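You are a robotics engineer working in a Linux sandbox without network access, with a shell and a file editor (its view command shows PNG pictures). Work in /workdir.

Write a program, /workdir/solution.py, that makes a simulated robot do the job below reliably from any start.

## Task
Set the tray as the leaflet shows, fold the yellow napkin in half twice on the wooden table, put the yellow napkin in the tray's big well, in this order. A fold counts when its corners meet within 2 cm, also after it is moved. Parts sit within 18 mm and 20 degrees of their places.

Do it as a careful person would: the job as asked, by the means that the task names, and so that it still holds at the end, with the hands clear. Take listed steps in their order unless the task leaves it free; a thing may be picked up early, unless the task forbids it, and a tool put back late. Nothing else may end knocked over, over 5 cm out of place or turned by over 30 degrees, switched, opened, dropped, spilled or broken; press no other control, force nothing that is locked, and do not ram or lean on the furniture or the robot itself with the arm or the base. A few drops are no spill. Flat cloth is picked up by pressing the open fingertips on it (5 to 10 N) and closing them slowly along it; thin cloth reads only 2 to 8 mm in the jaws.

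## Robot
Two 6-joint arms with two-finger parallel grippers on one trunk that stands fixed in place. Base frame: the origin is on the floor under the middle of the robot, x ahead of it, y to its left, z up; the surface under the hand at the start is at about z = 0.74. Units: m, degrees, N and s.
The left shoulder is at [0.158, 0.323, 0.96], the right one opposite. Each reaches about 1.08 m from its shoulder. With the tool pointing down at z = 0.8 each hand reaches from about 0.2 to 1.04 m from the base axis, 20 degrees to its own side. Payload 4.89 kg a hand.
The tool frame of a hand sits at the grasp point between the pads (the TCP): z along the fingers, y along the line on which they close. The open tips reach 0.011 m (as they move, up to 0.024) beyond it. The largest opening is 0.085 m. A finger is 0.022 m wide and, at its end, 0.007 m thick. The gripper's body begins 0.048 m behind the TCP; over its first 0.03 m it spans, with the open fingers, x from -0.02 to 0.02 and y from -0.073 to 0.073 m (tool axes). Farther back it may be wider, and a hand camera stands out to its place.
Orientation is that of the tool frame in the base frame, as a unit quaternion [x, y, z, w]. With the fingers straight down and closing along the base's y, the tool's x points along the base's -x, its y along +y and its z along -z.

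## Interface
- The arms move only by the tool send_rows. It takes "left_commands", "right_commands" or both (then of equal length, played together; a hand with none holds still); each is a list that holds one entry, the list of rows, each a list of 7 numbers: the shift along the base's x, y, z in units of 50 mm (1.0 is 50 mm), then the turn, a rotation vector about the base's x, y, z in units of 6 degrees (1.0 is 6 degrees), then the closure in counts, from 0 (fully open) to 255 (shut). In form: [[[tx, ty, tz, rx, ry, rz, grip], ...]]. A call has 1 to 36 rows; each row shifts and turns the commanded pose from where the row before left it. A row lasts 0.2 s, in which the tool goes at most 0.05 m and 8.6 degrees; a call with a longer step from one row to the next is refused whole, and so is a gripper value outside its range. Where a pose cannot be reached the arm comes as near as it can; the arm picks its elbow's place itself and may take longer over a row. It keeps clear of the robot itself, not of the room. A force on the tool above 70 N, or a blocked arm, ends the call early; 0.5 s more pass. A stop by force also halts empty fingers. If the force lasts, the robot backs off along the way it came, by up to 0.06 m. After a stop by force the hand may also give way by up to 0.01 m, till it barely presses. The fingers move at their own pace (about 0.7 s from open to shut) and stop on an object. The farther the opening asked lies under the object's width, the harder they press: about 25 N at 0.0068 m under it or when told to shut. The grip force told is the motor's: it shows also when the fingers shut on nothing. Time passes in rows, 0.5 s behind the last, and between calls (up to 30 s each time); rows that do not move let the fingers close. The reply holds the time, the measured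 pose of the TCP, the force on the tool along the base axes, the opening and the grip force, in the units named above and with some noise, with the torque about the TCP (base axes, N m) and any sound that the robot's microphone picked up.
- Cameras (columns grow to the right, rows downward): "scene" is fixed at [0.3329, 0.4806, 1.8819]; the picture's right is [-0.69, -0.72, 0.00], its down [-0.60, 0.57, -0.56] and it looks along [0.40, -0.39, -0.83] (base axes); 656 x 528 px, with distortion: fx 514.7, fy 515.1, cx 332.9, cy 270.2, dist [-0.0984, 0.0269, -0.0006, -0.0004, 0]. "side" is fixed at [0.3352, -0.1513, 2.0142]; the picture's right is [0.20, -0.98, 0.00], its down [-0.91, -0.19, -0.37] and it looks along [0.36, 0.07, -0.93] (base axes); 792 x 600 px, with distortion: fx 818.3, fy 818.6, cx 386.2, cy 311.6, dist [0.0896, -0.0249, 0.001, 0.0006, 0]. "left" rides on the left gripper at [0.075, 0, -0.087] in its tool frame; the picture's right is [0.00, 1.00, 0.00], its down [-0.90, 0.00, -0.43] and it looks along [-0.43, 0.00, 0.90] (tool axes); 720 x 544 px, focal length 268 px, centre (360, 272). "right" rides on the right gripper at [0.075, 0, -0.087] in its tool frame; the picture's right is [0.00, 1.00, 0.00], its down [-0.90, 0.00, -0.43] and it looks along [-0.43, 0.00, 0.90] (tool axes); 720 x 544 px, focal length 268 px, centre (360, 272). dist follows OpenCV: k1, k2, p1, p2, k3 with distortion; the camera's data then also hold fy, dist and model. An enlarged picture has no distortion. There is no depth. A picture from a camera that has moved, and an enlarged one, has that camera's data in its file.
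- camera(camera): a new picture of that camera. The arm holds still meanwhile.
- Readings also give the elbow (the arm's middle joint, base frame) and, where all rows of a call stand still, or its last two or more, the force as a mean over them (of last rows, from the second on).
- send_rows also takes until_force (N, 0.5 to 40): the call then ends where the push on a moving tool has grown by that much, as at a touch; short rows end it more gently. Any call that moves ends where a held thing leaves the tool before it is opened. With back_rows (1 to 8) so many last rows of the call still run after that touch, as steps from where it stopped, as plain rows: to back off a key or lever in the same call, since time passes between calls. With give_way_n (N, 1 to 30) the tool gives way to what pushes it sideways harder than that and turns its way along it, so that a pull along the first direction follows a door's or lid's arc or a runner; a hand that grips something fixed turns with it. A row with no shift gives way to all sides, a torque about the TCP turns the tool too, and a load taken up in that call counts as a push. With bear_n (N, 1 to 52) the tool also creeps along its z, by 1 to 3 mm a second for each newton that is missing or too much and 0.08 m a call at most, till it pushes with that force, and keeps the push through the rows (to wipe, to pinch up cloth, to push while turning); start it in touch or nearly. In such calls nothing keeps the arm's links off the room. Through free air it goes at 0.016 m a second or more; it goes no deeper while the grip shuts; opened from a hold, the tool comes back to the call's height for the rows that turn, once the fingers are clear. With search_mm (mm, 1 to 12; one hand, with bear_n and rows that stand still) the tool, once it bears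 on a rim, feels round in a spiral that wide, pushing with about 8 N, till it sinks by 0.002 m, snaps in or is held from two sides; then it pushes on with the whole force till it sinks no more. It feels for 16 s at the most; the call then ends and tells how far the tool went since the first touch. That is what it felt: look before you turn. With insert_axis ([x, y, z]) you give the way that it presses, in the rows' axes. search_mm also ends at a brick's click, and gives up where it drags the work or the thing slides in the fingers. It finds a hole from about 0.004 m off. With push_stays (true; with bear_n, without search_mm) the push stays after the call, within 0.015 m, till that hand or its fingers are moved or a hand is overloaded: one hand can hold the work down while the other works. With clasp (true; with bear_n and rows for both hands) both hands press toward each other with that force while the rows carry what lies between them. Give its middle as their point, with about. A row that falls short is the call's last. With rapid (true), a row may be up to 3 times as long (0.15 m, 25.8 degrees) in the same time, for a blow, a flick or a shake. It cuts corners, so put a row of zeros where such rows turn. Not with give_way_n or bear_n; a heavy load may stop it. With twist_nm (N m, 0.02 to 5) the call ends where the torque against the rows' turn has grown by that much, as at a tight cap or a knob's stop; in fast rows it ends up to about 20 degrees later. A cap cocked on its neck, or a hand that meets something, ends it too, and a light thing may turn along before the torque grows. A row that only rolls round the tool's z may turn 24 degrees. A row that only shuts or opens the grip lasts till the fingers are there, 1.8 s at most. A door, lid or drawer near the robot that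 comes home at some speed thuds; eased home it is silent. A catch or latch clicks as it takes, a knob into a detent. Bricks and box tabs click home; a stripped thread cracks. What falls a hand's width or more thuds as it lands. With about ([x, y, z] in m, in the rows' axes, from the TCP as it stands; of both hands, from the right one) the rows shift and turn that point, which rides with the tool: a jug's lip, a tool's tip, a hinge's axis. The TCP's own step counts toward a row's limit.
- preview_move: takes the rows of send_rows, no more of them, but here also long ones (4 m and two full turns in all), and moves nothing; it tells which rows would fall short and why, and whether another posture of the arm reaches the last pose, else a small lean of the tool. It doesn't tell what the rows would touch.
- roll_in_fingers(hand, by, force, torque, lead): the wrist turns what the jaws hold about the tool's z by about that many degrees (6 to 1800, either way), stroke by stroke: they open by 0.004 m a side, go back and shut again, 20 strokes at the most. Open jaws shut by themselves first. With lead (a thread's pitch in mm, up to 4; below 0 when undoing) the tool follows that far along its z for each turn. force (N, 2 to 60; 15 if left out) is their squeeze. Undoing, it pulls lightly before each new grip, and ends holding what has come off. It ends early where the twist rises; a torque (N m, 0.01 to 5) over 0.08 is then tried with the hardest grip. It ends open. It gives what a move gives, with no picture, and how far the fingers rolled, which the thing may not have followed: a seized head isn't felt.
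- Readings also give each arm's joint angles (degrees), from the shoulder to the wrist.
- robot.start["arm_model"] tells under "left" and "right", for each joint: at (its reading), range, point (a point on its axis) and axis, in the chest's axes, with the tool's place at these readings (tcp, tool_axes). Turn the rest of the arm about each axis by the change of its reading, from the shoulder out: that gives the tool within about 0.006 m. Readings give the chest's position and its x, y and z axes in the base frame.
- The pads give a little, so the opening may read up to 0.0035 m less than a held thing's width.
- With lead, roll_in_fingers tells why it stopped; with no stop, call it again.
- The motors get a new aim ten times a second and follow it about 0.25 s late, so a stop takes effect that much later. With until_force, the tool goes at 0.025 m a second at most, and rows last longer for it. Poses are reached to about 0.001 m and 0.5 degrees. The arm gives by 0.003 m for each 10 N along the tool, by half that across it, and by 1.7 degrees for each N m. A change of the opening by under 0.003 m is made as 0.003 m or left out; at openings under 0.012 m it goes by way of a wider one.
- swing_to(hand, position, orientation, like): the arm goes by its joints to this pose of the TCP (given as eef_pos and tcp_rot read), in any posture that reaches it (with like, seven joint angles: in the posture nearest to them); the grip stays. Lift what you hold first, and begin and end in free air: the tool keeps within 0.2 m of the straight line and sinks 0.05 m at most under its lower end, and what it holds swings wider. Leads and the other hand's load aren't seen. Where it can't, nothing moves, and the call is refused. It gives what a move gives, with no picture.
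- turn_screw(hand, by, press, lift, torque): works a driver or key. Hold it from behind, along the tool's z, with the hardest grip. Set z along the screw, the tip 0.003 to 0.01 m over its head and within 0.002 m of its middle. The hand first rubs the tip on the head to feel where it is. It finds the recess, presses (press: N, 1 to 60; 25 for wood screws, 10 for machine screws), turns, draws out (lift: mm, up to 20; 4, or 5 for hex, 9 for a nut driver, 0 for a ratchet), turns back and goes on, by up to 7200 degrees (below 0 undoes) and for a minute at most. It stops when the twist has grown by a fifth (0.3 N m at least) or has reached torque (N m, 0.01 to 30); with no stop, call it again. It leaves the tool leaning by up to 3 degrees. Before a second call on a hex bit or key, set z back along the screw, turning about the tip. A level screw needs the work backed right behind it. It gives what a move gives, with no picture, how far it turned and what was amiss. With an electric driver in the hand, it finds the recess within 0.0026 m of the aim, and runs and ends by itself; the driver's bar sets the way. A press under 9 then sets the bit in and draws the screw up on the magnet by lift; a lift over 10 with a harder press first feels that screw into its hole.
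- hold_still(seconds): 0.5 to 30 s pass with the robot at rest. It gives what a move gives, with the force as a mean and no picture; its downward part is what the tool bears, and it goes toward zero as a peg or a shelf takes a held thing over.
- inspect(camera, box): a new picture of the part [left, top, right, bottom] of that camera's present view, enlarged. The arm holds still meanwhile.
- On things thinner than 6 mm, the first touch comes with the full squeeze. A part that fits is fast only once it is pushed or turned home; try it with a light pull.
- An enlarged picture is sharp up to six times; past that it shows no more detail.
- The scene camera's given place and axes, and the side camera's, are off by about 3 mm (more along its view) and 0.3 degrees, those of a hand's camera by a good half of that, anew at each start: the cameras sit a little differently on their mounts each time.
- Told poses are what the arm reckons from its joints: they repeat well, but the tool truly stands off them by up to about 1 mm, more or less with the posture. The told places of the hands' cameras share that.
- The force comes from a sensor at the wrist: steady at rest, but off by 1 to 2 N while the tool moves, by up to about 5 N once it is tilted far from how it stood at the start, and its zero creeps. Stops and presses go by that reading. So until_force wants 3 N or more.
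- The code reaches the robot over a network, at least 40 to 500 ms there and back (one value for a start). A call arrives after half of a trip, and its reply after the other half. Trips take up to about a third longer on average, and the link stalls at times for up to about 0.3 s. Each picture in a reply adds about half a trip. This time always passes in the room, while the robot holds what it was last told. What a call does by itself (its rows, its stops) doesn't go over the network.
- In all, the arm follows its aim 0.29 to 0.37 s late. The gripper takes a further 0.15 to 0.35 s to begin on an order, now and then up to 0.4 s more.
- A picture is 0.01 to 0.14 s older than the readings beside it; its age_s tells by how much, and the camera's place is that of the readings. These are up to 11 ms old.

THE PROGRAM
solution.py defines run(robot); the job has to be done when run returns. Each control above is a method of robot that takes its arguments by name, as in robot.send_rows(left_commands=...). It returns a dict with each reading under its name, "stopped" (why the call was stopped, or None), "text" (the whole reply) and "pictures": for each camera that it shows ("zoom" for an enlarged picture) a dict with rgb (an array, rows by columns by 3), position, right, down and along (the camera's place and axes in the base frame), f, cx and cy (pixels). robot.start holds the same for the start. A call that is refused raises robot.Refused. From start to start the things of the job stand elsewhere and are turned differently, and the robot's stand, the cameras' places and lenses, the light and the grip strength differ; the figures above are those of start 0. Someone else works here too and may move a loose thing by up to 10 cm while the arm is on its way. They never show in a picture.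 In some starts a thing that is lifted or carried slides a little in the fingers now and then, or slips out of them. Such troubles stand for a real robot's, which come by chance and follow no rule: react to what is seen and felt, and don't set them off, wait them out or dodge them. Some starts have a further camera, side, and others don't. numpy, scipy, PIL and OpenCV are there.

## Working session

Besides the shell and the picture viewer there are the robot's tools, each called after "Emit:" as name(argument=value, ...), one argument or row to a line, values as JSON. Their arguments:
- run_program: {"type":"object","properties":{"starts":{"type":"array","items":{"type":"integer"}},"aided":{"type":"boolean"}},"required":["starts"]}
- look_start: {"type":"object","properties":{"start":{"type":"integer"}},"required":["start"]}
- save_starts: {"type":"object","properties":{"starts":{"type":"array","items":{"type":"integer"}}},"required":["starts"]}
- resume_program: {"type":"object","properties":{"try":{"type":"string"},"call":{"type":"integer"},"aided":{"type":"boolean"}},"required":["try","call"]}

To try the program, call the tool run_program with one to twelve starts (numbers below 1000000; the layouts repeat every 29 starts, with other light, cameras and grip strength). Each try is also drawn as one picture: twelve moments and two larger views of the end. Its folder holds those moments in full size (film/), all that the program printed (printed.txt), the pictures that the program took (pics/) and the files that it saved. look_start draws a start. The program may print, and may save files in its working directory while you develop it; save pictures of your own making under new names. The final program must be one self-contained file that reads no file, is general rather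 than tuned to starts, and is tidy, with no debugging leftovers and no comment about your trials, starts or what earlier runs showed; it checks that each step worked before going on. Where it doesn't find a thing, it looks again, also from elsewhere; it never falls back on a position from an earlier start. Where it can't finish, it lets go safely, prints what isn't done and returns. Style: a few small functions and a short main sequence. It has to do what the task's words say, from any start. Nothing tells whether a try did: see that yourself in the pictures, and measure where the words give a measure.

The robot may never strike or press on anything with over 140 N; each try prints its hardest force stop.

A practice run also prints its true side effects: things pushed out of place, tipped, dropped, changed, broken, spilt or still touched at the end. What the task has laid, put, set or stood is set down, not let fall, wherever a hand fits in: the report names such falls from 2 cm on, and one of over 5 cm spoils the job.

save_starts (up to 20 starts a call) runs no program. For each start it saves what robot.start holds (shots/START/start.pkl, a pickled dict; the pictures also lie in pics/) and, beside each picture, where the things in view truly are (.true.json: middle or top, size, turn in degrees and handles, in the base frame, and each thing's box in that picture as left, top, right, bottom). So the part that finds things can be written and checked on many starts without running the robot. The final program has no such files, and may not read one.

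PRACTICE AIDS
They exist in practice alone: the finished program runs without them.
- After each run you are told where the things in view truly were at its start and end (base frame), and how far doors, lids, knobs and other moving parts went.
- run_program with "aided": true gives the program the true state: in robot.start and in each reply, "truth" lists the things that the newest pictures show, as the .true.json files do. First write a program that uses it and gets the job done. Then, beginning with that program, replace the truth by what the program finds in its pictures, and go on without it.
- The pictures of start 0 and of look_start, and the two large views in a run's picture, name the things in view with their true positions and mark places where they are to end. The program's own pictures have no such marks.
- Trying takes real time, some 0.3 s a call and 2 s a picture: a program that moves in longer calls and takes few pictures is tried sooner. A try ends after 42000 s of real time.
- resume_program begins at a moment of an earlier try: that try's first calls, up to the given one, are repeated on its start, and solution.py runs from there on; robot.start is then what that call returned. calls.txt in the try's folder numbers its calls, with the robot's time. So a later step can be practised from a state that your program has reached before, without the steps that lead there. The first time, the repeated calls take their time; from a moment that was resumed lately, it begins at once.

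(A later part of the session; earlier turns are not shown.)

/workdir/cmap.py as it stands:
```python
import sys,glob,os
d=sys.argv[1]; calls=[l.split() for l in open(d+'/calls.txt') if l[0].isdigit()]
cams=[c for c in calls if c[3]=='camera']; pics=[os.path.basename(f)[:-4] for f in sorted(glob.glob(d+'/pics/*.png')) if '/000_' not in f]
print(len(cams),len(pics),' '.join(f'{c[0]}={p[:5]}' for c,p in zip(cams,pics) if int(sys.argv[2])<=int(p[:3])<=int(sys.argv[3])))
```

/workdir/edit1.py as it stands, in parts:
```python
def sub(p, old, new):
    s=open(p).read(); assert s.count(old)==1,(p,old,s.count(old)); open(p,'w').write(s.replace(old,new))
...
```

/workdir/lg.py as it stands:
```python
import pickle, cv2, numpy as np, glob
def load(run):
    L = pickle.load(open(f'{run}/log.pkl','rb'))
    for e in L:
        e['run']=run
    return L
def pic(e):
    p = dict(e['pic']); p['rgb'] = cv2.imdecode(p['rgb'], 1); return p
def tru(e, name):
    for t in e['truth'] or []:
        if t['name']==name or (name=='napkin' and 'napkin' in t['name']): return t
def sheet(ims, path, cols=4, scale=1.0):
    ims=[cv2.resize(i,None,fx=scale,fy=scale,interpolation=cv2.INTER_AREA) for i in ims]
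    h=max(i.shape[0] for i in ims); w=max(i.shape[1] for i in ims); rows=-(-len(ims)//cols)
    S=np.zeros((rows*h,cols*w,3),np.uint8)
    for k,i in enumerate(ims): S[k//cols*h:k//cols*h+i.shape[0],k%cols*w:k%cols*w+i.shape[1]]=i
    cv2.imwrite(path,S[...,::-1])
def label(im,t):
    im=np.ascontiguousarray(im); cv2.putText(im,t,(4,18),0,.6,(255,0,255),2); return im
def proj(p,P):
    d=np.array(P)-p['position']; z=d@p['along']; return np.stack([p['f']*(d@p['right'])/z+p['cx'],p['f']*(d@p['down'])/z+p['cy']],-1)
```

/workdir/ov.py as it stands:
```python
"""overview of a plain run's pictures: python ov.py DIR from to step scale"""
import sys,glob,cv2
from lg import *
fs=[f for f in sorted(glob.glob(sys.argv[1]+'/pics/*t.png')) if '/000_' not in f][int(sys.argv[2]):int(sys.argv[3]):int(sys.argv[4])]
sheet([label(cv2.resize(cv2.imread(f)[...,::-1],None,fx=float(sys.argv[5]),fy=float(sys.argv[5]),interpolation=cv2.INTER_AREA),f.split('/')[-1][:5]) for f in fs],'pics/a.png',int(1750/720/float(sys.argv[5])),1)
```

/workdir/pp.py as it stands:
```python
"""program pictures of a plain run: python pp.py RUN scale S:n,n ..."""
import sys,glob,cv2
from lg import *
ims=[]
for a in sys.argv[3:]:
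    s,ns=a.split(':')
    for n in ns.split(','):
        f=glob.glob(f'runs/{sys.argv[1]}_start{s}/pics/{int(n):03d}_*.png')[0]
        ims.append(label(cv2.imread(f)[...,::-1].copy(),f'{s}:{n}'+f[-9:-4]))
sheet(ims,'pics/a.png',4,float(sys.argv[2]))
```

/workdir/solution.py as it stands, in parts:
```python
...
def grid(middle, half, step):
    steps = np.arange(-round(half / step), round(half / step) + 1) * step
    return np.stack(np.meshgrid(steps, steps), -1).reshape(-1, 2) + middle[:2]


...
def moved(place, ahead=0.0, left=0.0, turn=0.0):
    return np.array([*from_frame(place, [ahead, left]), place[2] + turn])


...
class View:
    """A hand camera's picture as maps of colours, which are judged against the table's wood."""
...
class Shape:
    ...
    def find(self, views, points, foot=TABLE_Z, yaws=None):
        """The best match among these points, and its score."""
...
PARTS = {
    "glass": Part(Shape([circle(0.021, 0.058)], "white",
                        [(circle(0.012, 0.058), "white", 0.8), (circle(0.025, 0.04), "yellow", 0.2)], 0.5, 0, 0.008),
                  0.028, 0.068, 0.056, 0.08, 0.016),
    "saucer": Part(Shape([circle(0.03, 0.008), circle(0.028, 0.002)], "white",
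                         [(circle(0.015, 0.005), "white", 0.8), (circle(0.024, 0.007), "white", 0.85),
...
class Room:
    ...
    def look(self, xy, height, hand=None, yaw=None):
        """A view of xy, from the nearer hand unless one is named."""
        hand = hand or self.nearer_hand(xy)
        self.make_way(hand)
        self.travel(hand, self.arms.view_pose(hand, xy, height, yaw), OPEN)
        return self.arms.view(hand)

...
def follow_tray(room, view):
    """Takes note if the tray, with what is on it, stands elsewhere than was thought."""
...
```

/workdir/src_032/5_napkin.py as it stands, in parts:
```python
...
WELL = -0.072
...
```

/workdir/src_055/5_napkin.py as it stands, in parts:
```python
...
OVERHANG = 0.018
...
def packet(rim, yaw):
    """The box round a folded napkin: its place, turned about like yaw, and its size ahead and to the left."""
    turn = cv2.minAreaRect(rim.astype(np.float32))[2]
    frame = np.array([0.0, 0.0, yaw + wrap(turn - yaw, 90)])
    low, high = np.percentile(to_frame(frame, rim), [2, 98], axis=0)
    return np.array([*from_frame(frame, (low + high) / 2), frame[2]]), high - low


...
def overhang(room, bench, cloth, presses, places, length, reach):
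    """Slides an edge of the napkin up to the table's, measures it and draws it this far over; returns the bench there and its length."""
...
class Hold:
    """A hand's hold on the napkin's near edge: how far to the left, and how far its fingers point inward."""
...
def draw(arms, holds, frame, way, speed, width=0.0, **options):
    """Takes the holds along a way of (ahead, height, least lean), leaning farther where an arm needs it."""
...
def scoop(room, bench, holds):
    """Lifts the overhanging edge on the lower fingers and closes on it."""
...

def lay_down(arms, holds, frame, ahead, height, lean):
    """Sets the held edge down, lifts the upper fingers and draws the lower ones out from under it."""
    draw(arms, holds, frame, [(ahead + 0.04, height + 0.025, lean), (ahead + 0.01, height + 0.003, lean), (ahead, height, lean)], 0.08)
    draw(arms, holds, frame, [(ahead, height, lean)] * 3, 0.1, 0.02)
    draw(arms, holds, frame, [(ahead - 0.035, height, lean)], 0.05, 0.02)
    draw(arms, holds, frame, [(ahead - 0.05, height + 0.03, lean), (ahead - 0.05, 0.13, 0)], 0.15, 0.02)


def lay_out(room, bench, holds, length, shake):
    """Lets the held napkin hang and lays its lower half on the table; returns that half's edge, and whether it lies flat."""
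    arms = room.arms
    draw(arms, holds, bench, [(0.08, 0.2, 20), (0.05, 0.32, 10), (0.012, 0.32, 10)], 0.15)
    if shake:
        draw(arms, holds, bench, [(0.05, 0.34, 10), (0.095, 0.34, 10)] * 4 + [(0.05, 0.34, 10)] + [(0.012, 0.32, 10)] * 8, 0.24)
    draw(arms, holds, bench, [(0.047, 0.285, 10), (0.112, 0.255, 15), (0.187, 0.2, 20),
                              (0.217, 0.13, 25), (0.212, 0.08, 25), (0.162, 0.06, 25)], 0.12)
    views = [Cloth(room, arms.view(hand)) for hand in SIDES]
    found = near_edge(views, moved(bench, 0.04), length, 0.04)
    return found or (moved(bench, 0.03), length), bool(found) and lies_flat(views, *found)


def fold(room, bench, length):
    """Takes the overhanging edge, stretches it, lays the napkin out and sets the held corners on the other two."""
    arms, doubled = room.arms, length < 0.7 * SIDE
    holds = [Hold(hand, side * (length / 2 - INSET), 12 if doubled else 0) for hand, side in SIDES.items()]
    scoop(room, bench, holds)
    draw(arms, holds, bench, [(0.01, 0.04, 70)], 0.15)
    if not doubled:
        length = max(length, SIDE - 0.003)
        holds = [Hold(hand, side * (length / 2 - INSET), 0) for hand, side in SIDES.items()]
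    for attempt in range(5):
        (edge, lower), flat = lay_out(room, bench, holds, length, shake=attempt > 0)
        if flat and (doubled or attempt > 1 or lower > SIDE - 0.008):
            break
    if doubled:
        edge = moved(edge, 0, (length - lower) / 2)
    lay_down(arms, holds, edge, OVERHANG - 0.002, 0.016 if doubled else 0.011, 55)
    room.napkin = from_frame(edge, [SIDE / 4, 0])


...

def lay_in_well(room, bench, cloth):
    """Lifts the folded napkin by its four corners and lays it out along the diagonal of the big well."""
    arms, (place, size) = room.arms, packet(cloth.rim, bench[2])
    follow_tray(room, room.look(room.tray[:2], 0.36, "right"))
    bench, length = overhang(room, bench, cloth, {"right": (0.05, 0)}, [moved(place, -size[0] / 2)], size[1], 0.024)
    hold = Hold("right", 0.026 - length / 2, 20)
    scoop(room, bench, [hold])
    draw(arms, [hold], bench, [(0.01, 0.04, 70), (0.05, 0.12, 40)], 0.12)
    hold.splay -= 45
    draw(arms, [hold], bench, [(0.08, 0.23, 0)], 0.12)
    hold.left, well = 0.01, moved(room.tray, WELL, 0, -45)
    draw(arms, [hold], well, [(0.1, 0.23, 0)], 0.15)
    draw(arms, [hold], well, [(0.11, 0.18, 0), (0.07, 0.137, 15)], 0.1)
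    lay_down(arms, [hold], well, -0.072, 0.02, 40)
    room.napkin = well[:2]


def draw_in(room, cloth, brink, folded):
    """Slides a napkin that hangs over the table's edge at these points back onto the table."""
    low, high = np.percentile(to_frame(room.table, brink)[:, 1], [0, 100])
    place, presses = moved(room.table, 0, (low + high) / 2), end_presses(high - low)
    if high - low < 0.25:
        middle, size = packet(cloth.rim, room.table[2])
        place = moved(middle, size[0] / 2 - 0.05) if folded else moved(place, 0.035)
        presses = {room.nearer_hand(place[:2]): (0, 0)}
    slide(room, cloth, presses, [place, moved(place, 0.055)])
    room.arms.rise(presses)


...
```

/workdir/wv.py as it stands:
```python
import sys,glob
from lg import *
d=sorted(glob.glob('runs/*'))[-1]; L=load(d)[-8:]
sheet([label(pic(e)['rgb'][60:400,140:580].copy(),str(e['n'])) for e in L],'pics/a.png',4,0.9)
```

Emit:
resume_program(
  try="056_start1038",
  call=271,
  aided=true,
)

```text
start 1038: the program ran to its end; ended at 633 s after 38 calls; force stops 0; side effects: none; picture: runs/060_start1038/film.png
truly, at the start (base frame, m): small saucer middle [0.97, 0.319, 0.745], turned 33.0 degrees; small pudding glass middle [0.705, 0.204, 0.774], turned 121.0 degrees; crumb pot middle [0.802, 0.308, 0.757], turned 116.0 degrees; spoon rest middle [0.836, 0.087, 0.746], turned -114.0 degrees; crumb pot lid middle [0.674, 0.348, 0.753], turned -89.0 degrees; red sundae spoon middle [0.876, 0.256, 0.746], turned -86.0 degrees; yellow napkin middle [0.815, -0.061, 0.755], its own corners [[0.838, -0.031, 0.741], [0.907, -0.075, 0.759], [0.859, -0.174, 0.744], [0.682, -0.004, 0.741]], 34% lying open; wooden table top [0.898, -0.095, 0.74], turned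 -90.0 degrees; tray's big well top [0.753, -0.42, 0.745], turned -90.0 degrees; serving tray middle [0.825, -0.42, 0.749], turned -90.0 degrees
truly, at the end (base frame, m): small saucer middle [0.957, -0.371, 0.749], turned -41.0 degrees; small pudding glass middle [0.958, -0.372, 0.783], turned 30.0 degrees; crumb pot middle [0.952, -0.472, 0.762], turned 97.0 degrees; spoon rest middle [0.892, -0.421, 0.751], turned -90.0 degrees; crumb pot lid middle [0.951, -0.472, 0.787], turned -134.0 degrees; red sundae spoon middle [0.893, -0.438, 0.76], turned -90.0 degrees; yellow napkin middle [0.746, -0.424, 0.748], its own corners [[0.668, -0.496, 0.748], [0.666, -0.496, 0.747], [0.668, -0.498, 0.746], [0.672, -0.491, 0.749]], 26% lying open; wooden table top [0.898, -0.095, 0.74], turned -90.0 degrees; tray's big well top [0.753, -0.42, 0.745], turned -90.0 degrees; serving tray middle [0.825, -0.42, 0.749], turned -90.0 degrees
```

```bash
cd /workdir && python wv.py; tail -1 $(ls -d runs/* | tail -1)/trace.txt
```

```text
[38 632.9] real 408
```

View /workdir/pics/a.png

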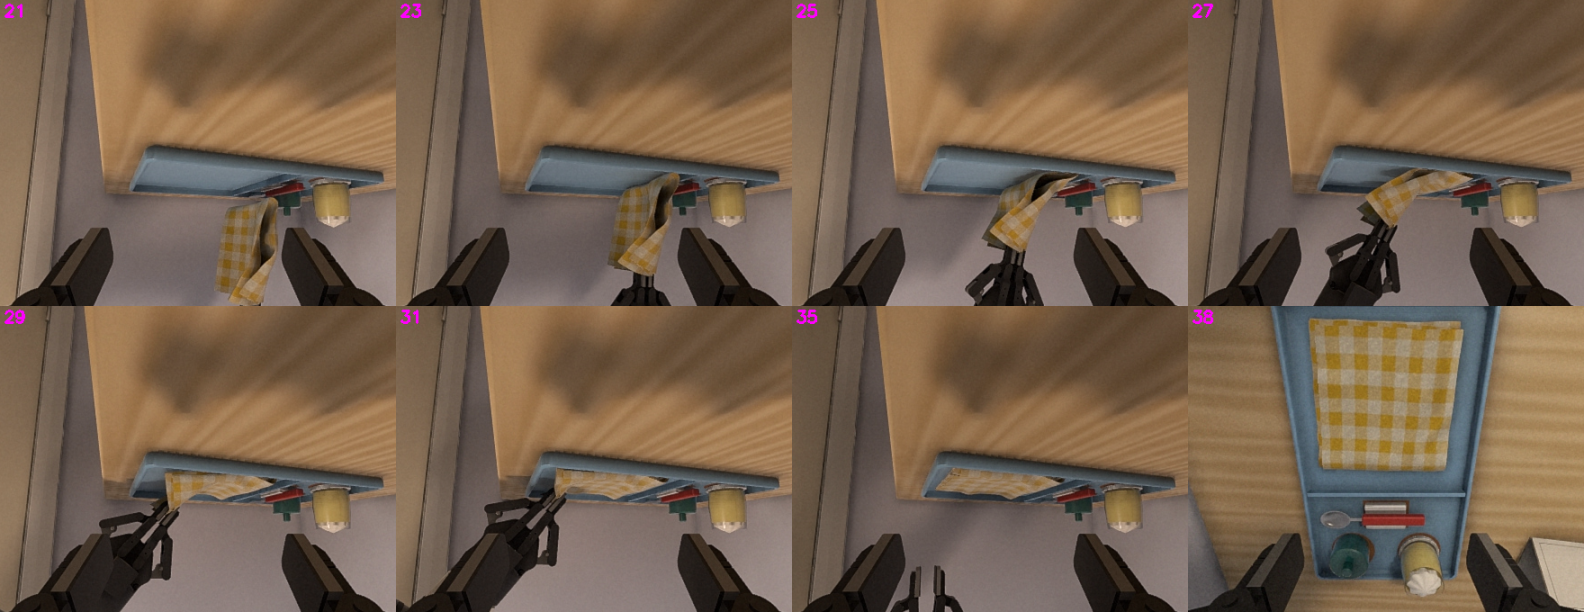

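```bash
cd /workdir && python - <<'E'
import re,glob,numpy as np
rows=[]
for f in sorted(glob.glob('runs/0[345]*/trace.txt')):
    for l in open(f):
        m=re.search(r'look_at_napkin 2 .* C (\[\[.*\]\])',l)
        if m:
            C=np.array(eval(m.group(1)))
            if C[:,2].min()<3 and np.ptp(C[:,0])<25:
                C=C[np.argsort(C[:,2],kind='stable')]; d=(C[1:,:2]-C[0,:2]).ravel(); rows.append(d); print(f[5:20],C[:,2].tolist(),d.tolist())
            break
print(np.mean(rows,0).round(1),np.std(rows,0).round(1))
E
```

```text
032_start0/trac [1, 2, 3, 6] [-2, 3, 0, 2, 5, 6]
032_start18/tra [1, 1, 3, 3] [5, 3, 5, 7, 5, 0]
032_start2/trac [1, 1, 2, 4] [7, -1, 0, 8, 3, 4]
032_start3/trac [1, 1, 3, 3] [0, -18, -3, -9, 4, -12]
032_start5/trac [1, 1, 2, 5] [3, -5, 4, -5, 5, -2]
032_start6/trac [1, 6, 7, 10] [2, 6, 2, 2, -3, 9]
037_start10/tra [1, 1, 3, 6] [4, 2, -1, -6, 3, -7]
037_start14/tra [1, 1, 2, 5] [0, 12, 7, 1, 19, 6]
041_start13/tra [1, 2, 2, 5] [0, 2, -5, 2, 4, 7]
041_start14/tra [1, 2, 3, 5] [-3, -1, -2, -4, -1, -4]
041_start16/tra [1, 2, 3, 5] [-7, 1, -4, -1, -1, 5]
041_start17/tra [1, 1, 4, 6] [9, -4, 4, -4, 3, -2]
041_start19/tra [0, 1, 2, 3] [-6, 0, -6, -5, -5, -3]
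041_start2/trac [1, 1, 2, 4] [-1, 4, -1, 3, 0, 0]
047_start20/tra [1, 1, 2, 5] [4, -5, 1, -1, 3, 2]
057_start1038/t [1, 2, 3, 4] [-5, 4, -2, 3, 0, 9]
058_start1038/t [1, 2, 3, 4] [-5, 4, -2, 3, 0, 9]
059_start1038/t [1, 2, 3, 4] [-5, 4, -2, 3, 0, 9]
[ 0.   0.6 -0.3 -0.1  2.4  2. ] [4.6 6.  3.4 4.5 4.9 6. ]
```

```bash
cd /workdir && python - <<'E'
from edit1 import *
p='src/5_napkin.py'
s=open(p).read()
a=s.index('def lay_down('); b=s.index('def lay_out(')
s=s[:a]+'''def lay_down(arms, holds, frame, way):
    """Sets the held edge down at the end of a way, lifts the upper fingers and draws the lower ones out from under it."""
    ahead, height, lean = way[-1]
    draw(arms, holds, frame, way, 0.08)
    draw(arms, holds, frame, [(ahead, height, lean)] * 3, 0.1, 0.02)
    draw(arms, holds, frame, [(ahead - 0.035, height, lean)], 0.05, 0.02)
    draw(arms, holds, frame, [(ahead - 0.05, height + 0.03, lean), (ahead - 0.05, 0.13, 0)], 0.15, 0.02)


'''+s[b:]
a=s.index('def lay_in_well('); b=s.index('def draw_in(')
s=s[:a]+'''def lay_in_well(room, bench, cloth):
    """Lifts the folded napkin by the middle of its open edge and lays it out in the big well, crease first."""
    arms, (place, size) = room.arms, packet(cloth.rim, bench[2])
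    follow_tray(room, room.look(room.tray[:2], 0.36, "right"))
    bench, _ = overhang(room, bench, cloth, {"right": (0.05, 0)}, [moved(place, -size[0] / 2)], size[1], 0.024)
    holds, well = [Hold("right", -0.012, 0)], moved(room.tray, WELL, 0.003)
    scoop(room, bench, holds)
    draw(arms, holds, bench, [(0.01, 0.04, 70), (0.06, 0.1, 35), (0.11, 0.18, 0)], 0.12)
    draw(arms, holds, well, [(0.076, 0.18, 0)], 0.15)
    lay_down(arms, holds, well, [(0.076, 0.14, 5), (0.04, 0.105, 15), (0.002, 0.07, 30), (-0.04, 0.04, 40), (-0.055, 0.021, 40)])
    room.napkin = well[:2]


'''+s[b:]
open(p,'w').write(s)
sub(p,'''    lay_down(arms, holds, edge, OVERHANG - 0.002, 0.016 if doubled else 0.011, 55)
''','''    ahead, height = OVERHANG - 0.002, 0.016 if doubled else 0.011
    lay_down(arms, holds, edge, [(ahead + 0.04, height + 0.025, 55), (ahead + 0.01, height + 0.003, 55), (ahead, height, 55)])
''')
E
./mk.sh final; grep -n "lay_down" solution.py; diff final_055.py solution.py | wc -l
```

```text
1216:def lay_down(arms, holds, frame, way):
1254:    lay_down(arms, holds, edge, [(ahead + 0.04, height + 0.025, 55), (ahead + 0.01, height + 0.003, 55), (ahead, height, 55)])
1292:    lay_down(arms, holds, well, [(0.076, 0.14, 5), (0.04, 0.105, 15), (0.002, 0.07, 30), (-0.04, 0.04, 40), (-0.055, 0.021, 40)])
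36
```

Emit:
run_program(
  starts=[1049,1064,1067,1031,1036],
)

```text
start 1049: the program ran to its end; ended at 620 s after 309 calls; force stops 0; side effects: none; picture: runs/061_start1049/film.png
truly, at the start (base frame, m): small saucer middle [0.874, 0.205, 0.745], turned -111.0 degrees; small pudding glass middle [0.651, 0.191, 0.774], turned -84.0 degrees; crumb pot middle [0.789, 0.183, 0.757], turned -177.0 degrees; spoon rest middle [0.766, 0.277, 0.746], turned 109.0 degrees; crumb pot lid middle [0.732, 0.364, 0.753], turned 156.0 degrees; red sundae spoon middle [0.894, 0.352, 0.746], turned -5.0 degrees; yellow napkin middle [0.789, -0.007, 0.756], its own corners [[0.818, 0.016, 0.741], [0.867, -0.052, 0.751], [0.776, -0.154, 0.741], [0.714, 0.084, 0.742]], 33% lying open; wooden table top [0.897, 0.005, 0.74], turned -90.0 degrees; tray's big well top [0.753, -0.32, 0.745], turned -90.0 degrees; serving tray middle [0.825, -0.32, 0.749], turned -90.0 degrees
truly, at the end (base frame, m): small saucer middle [0.952, -0.27, 0.749], turned 159.0 degrees; small pudding glass middle [0.952, -0.27, 0.783], turned -114.0 degrees; crumb pot middle [0.956, -0.37, 0.762], turned 153.0 degrees; spoon rest middle [0.89, -0.321, 0.751], turned 90.0 degrees; crumb pot lid middle [0.955, -0.369, 0.787], turned 96.0 degrees; red sundae spoon middle [0.887, -0.34, 0.76], turned -90.0 degrees; yellow napkin middle [0.747, -0.324, 0.754], its own corners [[0.671, -0.392, 0.746], [0.673, -0.363, 0.746], [0.665, -0.356, 0.746], [0.678, -0.389, 0.747]], 24% lying open; wooden table top [0.897, 0.005, 0.74], turned -90.0 degrees; tray's big well top [0.753, -0.32, 0.745], turned -90.0 degrees; serving tray middle [0.825, -0.32, 0.749], turned -90.0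 degrees; tray leaflet middle [1.038, 0.038, 0.873], turned -91.0 degrees
The tray is set and the folded napkin lies in its big well.

start 1064: the program ran to its end; ended at 771 s after 362 calls; force stops 0; side effects: none; picture: runs/061_start1064/film.png
truly, at the start (base frame, m): small saucer middle [0.928, 0.177, 0.745], turned 124.0 degrees; small pudding glass middle [0.737, 0.242, 0.774], turned -53.0 degrees; crumb pot middle [0.706, 0.418, 0.757], turned -157.0 degrees; spoon rest middle [0.831, 0.215, 0.746], turned -112.0 degrees; crumb pot lid middle [0.85, 0.442, 0.753], turned -176.0 degrees; red sundae spoon middle [0.999, 0.377, 0.746], turned -103.0 degrees; yellow napkin middle [0.803, -0.031, 0.756], its own corners [[0.829, -0.002, 0.741], [0.876, -0.059, 0.748], [0.774, -0.124, 0.74], [0.748, 0.07, 0.741]], 31% lying open; wooden table top [0.897, 0.005, 0.74], turned -90.0 degrees; tray's big well top [0.753, -0.32, 0.745], turned -90.0 degrees; serving tray middle [0.825, -0.32, 0.749], turned -90.0 degrees
truly, at the end (base frame, m): small saucer middle [0.951, -0.273, 0.749], turned 79.0 degrees; small pudding glass middle [0.95, -0.273, 0.783], turned -83.0 degrees; crumb pot middle [0.956, -0.375, 0.762], turned 70.0 degrees; spoon rest middle [0.893, -0.321, 0.751], turned -90.0 degrees; crumb pot lid middle [0.955, -0.375, 0.787], turned 124.0 degrees; red sundae spoon middle [0.892, -0.34, 0.76], turned -90.0 degrees; yellow napkin middle [0.752, -0.324, 0.748], its own corners [[0.677, -0.396, 0.748], [0.672, -0.399, 0.746], [0.671, -0.398, 0.746], [0.681, -0.394, 0.75]], 27% lying open; wooden table top [0.897, 0.005, 0.74], turned -90.0 degrees; serving tray middle [0.825, -0.32, 0.749], turned -90.0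 degrees; tray leaflet middle [1.089, 0.075, 0.873], turned -90.0 degrees
Trying again: stopped in row 5 (right hand): the held thing left the tool; the commanded pose is now the measured one
The tray is set and the folded napkin lies in its big well.

start 1067: the program ran to its end; ended at 579 s after 275 calls; force stops 0; side effects: none; picture: runs/061_start1067/film.png
truly, at the start (base frame, m): small saucer middle [0.97, 0.319, 0.745], turned 33.0 degrees; small pudding glass middle [0.705, 0.204, 0.774], turned 121.0 degrees; crumb pot middle [0.802, 0.308, 0.757], turned 116.0 degrees; spoon rest middle [0.836, 0.087, 0.746], turned -114.0 degrees; crumb pot lid middle [0.674, 0.348, 0.753], turned -89.0 degrees; red sundae spoon middle [0.876, 0.256, 0.746], turned -86.0 degrees; yellow napkin middle [0.815, -0.061, 0.755], its own corners [[0.838, -0.031, 0.741], [0.907, -0.075, 0.759], [0.859, -0.174, 0.744], [0.682, -0.004, 0.741]], 34% lying open; wooden table top [0.898, -0.095, 0.74], turned -90.0 degrees; tray's big well top [0.753, -0.42, 0.745], turned -90.0 degrees; serving tray middle [0.825, -0.42, 0.749], turned -90.0 degrees
truly, at the end (base frame, m): small saucer middle [0.952, -0.37, 0.749], turned -38.0 degrees; small pudding glass middle [0.951, -0.37, 0.783], turned 78.0 degrees; crumb pot middle [0.955, -0.473, 0.762], turned 45.0 degrees; spoon rest middle [0.891, -0.42, 0.751], turned -90.0 degrees; crumb pot lid middle [0.954, -0.472, 0.787], turned -134.0 degrees; red sundae spoon middle [0.891, -0.438, 0.76], turned -90.0 degrees; yellow napkin middle [0.749, -0.422, 0.748], its own corners [[0.671, -0.496, 0.748], [0.669, -0.494, 0.747], [0.668, -0.492, 0.746], [0.675, -0.492, 0.749]], 26% lying open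; wooden table top [0.898, -0.095, 0.74], turned -90.0 degrees; tray's big well top [0.753, -0.42, 0.745], turned -90.0 degrees; serving tray middle [0.825, -0.42, 0.749], turned -90.0 degrees; tray leaflet middle [1.056, -0.009, 0.873], turned -98.0 degrees
The tray is set and the folded napkin lies in its big well.

start 1031: the program ran to its end; ended at 551 s after 259 calls; force stops 0; side effects: none; picture: runs/061_start1031/film.png
truly, at the start (base frame, m): small saucer middle [0.932, -0.002, 0.745], turned -115.0 degrees; small pudding glass middle [0.711, 0.145, 0.774], turned 123.0 degrees; crumb pot middle [0.71, 0.339, 0.757], turned 111.0 degrees; spoon rest middle [0.749, 0.238, 0.746], turned -95.0 degrees; crumb pot lid middle [0.827, 0.103, 0.753], turned -100.0 degrees; red sundae spoon middle [0.996, 0.339, 0.746], turned 3.0 degrees; yellow napkin middle [0.754, -0.061, 0.755], its own corners [[0.782, -0.036, 0.741], [0.846, -0.092, 0.761], [0.741, -0.16, 0.742], [0.677, 0.041, 0.746]], 36% lying open; wooden table top [0.897, -0.095, 0.74], turned -90.0 degrees; tray's big well top [0.753, -0.42, 0.745], turned -90.0 degrees; serving tray middle [0.825, -0.42, 0.749], turned -90.0 degrees
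truly, at the end (base frame, m): small saucer middle [0.956, -0.371, 0.749], turned -144.0 degrees; small pudding glass middle [0.956, -0.371, 0.783], turned 78.0 degrees; crumb pot middle [0.953, -0.473, 0.762], turned 20.0 degrees; spoon rest middle [0.891, -0.421, 0.751], turned -90.0 degrees; crumb pot lid middle [0.952, -0.473, 0.787], turned -126.0 degrees; red sundae spoon middle [0.89, -0.441, 0.76], turned -90.0 degrees; yellow napkin middle [0.75, -0.425, 0.749], its own corners [[0.673, -0.496, 0.749], [0.668, -0.492, 0.747], [0.67, -0.494, 0.747], [0.678, -0.495, 0.75]], 25% lying open; wooden table top [0.897, -0.095, 0.74], turned -90.0 degrees; tray's big well top [0.753, -0.42, 0.745], turned -90.0 degrees; serving tray middle [0.825, -0.42, 0.749], turned -90.0 degrees; tray leaflet middle [1.089, -0.025, 0.873], turned -90.0 degrees
The tray is set and the folded napkin lies in its big well.

start 1036: the program ran to its end; ended at 421 s after 235 calls; force stops 0; side effects: none; picture: runs/061_start1036/film.png
truly, at the start (base frame, m): small saucer middle [0.823, 0.161, 0.745], turned -107.0 degrees; small pudding glass middle [0.787, 0.307, 0.774], turned -54.0 degrees; crumb pot middle [0.699, 0.465, 0.757], turned -83.0 degrees; spoon rest middle [0.641, 0.132, 0.746], turned 95.0 degrees; crumb pot lid middle [0.969, 0.435, 0.753], turned -166.0 degrees; red sundae spoon middle [0.976, 0.351, 0.746], turned 171.0 degrees; yellow napkin middle [0.752, 0.014, 0.755], its own corners [[0.785, 0.038, 0.74], [0.832, -0.007, 0.772], [0.744, -0.066, 0.741], [0.673, 0.117, 0.741]], 31% lying open; wooden table top [0.898, 0.005, 0.74], turned -90.0 degrees; tray's big well top [0.753, -0.32, 0.745], turned -90.0 degrees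; serving tray middle [0.825, -0.32, 0.749], turned -90.0 degrees
truly, at the end (base frame, m): small saucer middle [0.952, -0.271, 0.749], turned -123.0 degrees; small pudding glass middle [0.951, -0.271, 0.783], turned -84.0 degrees; crumb pot middle [0.952, -0.37, 0.762], turned -113.0 degrees; spoon rest middle [0.89, -0.32, 0.751], turned 90.0 degrees; crumb pot lid middle [0.951, -0.37, 0.787], turned 134.0 degrees; red sundae spoon middle [0.908, 0.31, 0.746], turned -179.0 degrees; yellow napkin middle [0.752, 0.014, 0.755], its own corners [[0.785, 0.038, 0.74], [0.832, -0.007, 0.771], [0.744, -0.066, 0.741], [0.673, 0.117, 0.741]], 31% lying open; wooden table top [0.898, 0.005, 0.74], turned -90.0 degrees; tray's big well top [0.753, -0.32, 0.745], turned -90.0 degrees; tray leaflet middle [1.076, 0.045, 0.873], turned -91.0 degrees; serving tray middle [0.825, -0.32, 0.749], turned -90.0 degrees
Stopped, as the spoon could not be brought to its place. Not done: set the tray; fold the napkin twice and put it in the big well; see that the tray is still set
```

```bash
cd /workdir && python top.py 'runs/061_start1049' 'runs/061_start1064' 'runs/061_start1067' 'runs/061_start1031' && cp pics/a.png pics/b.png && ls runs/061_start1036/pics | grep png | tail -52 | tr '\n' ' ' && n=$(ls runs/061_start1036/pics/*t.png | grep -v /000_ | wc -l) && python ov.py runs/061_start1036 $((n-24)) $n 1 0.4
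```

```text
095_left.png 102_left.png 106_right.png 108_right.png 110_right.png 115_right.png 122_right.png 124_right.png 127_right.png 129_right.png 131_right.png 136_right.png 143_right.png 145_right.png 149_left.png 151_left.png 153_left.png 158_left.png 165_left.png 168_right.png 170_right.png 173_right.png 177_right.png 184_right.png 186_right.png 190_left.png 192_left.png 194_left.png 196_left.png 198_left.png 200_left.png 202_left.png 205_left.png 209_left.png 217_left.png 219_left.png 227_left.png 229_left.png 231_left.png 233_left.png 237_left.png 239_left.png 241_left.png 244_left.png 246_left.png 248_left.png 250_left.png 254_left.png 262_left.png 264_left.png 272_left.png 274_left.png 
```

View /workdir/pics/b.png

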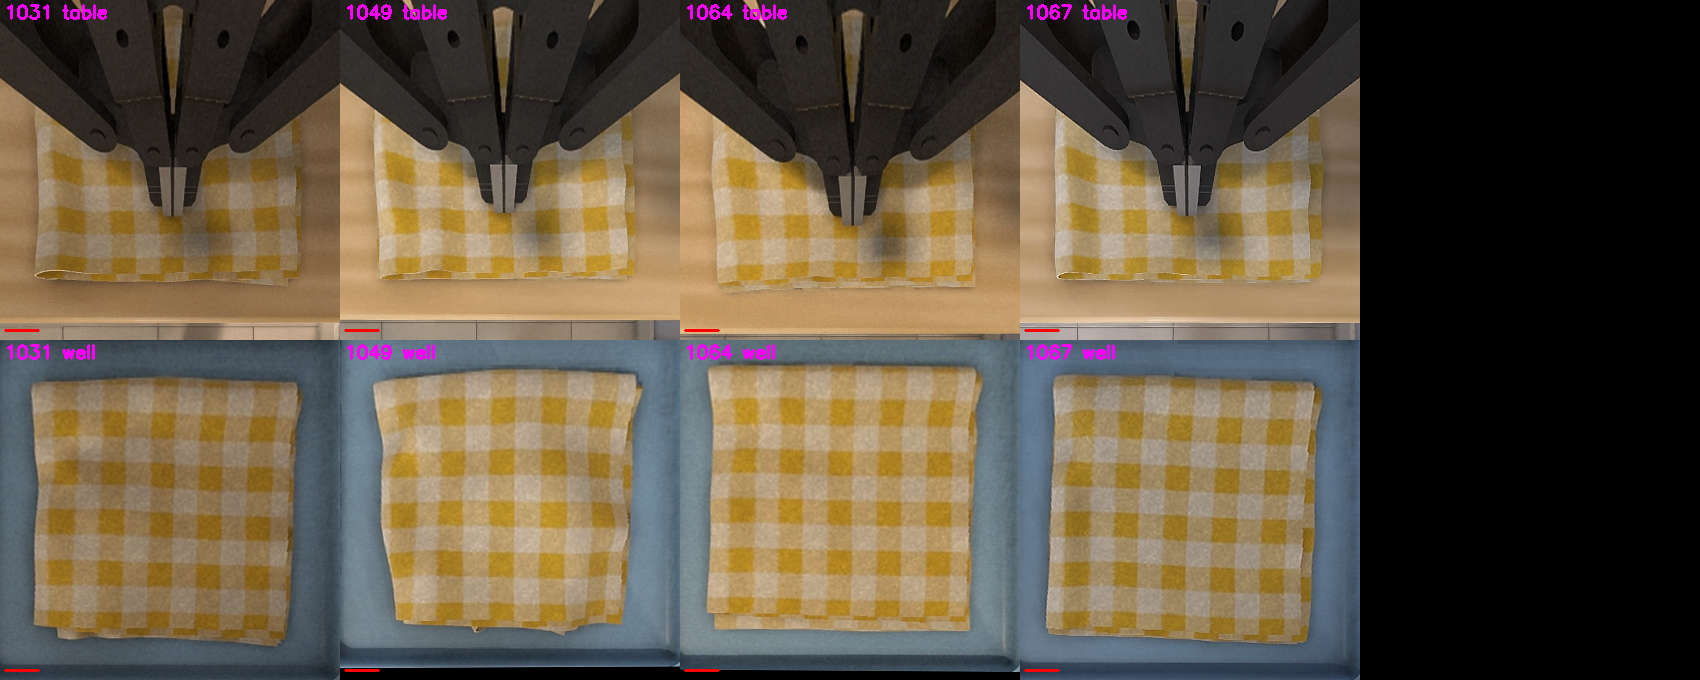

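View /workdir/pics/a.png

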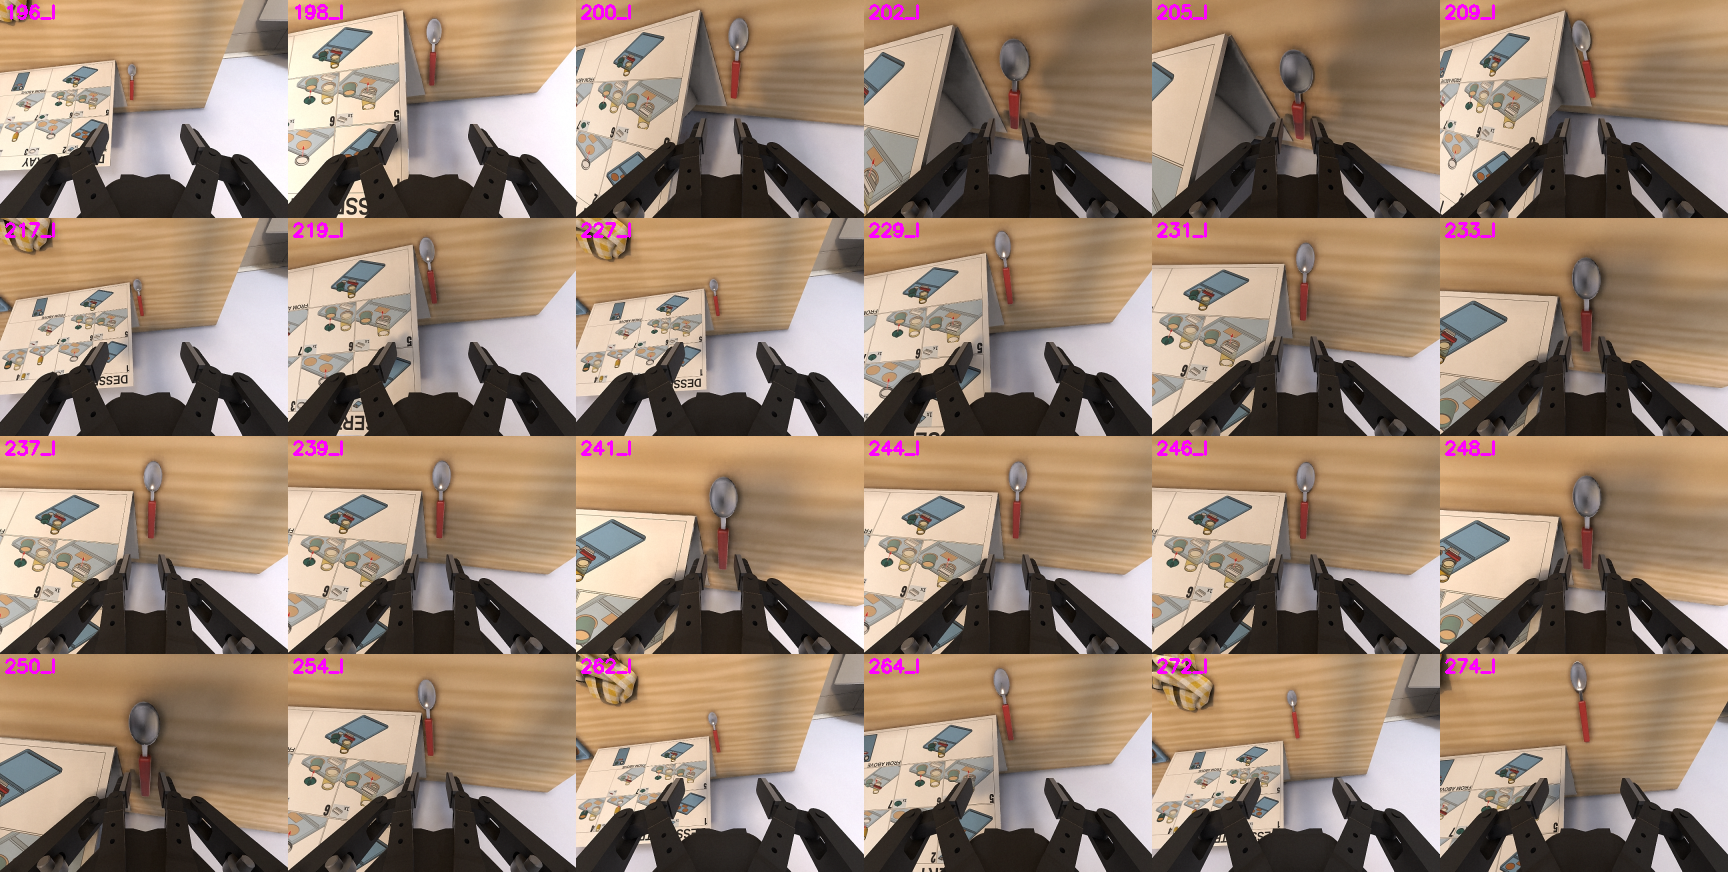

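```bash
cd /workdir && cp solution.py final_061.py && python cmap.py runs/061_start1036 184 275 && python - <<'E'
import json,numpy as np,glob,cv2
import solution as S
from lg import *
d='runs/061_start1036/pics/'
for n in (186,190,192,194,196,198,200,202,205,209,219,229,231,233,237,241,244,248,250,254,264):
    f=glob.glob(d+f'{n}_*.png')[0]; p=json.load(open(f[:-4]+'.json')); p['rgb']=cv2.imread(f)[...,::-1].copy()
    v=S.View(p); pl,sc=S.PARTS['spoon'].shape.find([v],S.grid(np.array([1.0,0.32]),0.12,0.004))
    ax=np.array([p['right'],p['down'],p['along']]); z=0.9*ax[2]-0.43*ax[1]; x=-0.9*ax[1]-0.43*ax[2]
    tcp=np.array(p['position'])-0.075*x+0.087*z
    print(n,None if pl is None else pl.round(3),round(sc,2),'tcp',tcp.round(3),'z',z.round(2))
E
python pp.py 061 0.6 1036:190,192,205,250
```

```text
76 76 152=184_r 154=186_r 157=190_l 159=192_l 161=194_l 163=196_l 165=198_l 167=200_l 169=202_l 171=205_l 175=209_l 182=217_l 184=219_l 191=227_l 193=229_l 195=231_l 197=233_l 200=237_l 202=239_l 204=241_l 207=244_l 209=246_l 211=248_l 213=250_l 217=254_l 224=262_l 226=264_l 233=272_l 235=274_l
186 None 0.0 tcp [ 0.938 -0.317  0.91 ] z [ 0.08  0.01 -0.99]
190 [  1.007   0.347 171.003] 0.9 tcp [0.984 0.348 0.87 ] z [ 0.17 -0.02 -0.98]
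192 [1.09400e+00 2.94000e-01 3.46991e+02] 0.42 tcp [0.984 0.351 0.789] z [ 0.17 -0.03 -0.98]
194 [1.06200e+00 2.96000e-01 3.49026e+02] 0.45 tcp [0.984 0.349 0.872] z [ 0.17 -0.02 -0.98]
196 [  1.078   0.293 170.   ] 0.93 tcp [0.967 0.35  1.035] z [ 0.26 -0.02 -0.96]
198 [1.08100e+00 2.92000e-01 3.50501e+02] 0.85 tcp [1.045 0.296 0.933] z [ 0.42 -0.05 -0.9 ]
200 [1.08100e+00 2.91000e-01 3.51003e+02] 0.9 tcp [1.054 0.303 0.874] z [ 0.39 -0.33 -0.86]
202 [1.07800e+00 2.93000e-01 3.51003e+02] 0.84 tcp [1.057 0.301 0.794] z [ 0.38 -0.33 -0.86]
205 [1.07700e+00 2.93000e-01 3.51003e+02] 0.71 tcp [1.057 0.301 0.774] z [ 0.38 -0.33 -0.86]
209 [ 1.074  0.272 -0.501] 0.89 tcp [1.054 0.302 0.875] z [ 0.38 -0.33 -0.86]
219 [1.059 0.282 0.   ] 0.88 tcp [1.023 0.285 0.933] z [ 0.41 -0.06 -0.91]
229 [  1.039   0.29  180.   ] 0.9 tcp [1.026 0.291 0.924] z [ 0.34 -0.04 -0.94]
231 [  1.038   0.29  180.   ] 0.9 tcp [1.016 0.294 0.873] z [ 0.34 -0.14 -0.93]
233 [1.037 0.291 0.   ] 0.89 tcp [1.017 0.294 0.791] z [ 0.34 -0.13 -0.93]
237 [  1.038   0.29  180.   ] 0.9 tcp [1.015 0.293 0.874] z [ 0.34 -0.13 -0.93]
241 [1.037 0.291 0.   ] 0.88 tcp [1.015 0.293 0.793] z [ 0.34 -0.13 -0.93]
244 [1.038 0.29  0.   ] 0.9 tcp [1.015 0.293 0.875] z [ 0.34 -0.14 -0.93]
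248 [1.037 0.291 0.   ] 0.88 tcp [1.016 0.293 0.792] z [ 0.34 -0.14 -0.93]
250 [1.029 0.291 0.   ] 0.87 tcp [1.015 0.294 0.776] z [ 0.34 -0.14 -0.93]
254 [1.039 0.27  1.003] 0.9 tcp [1.016 0.293 0.874] z [ 0.34 -0.14 -0.93]
264 [1.007 0.281 1.003] 0.89 tcp [0.997 0.282 0.924] z [ 0.34 -0.05 -0.94]
```

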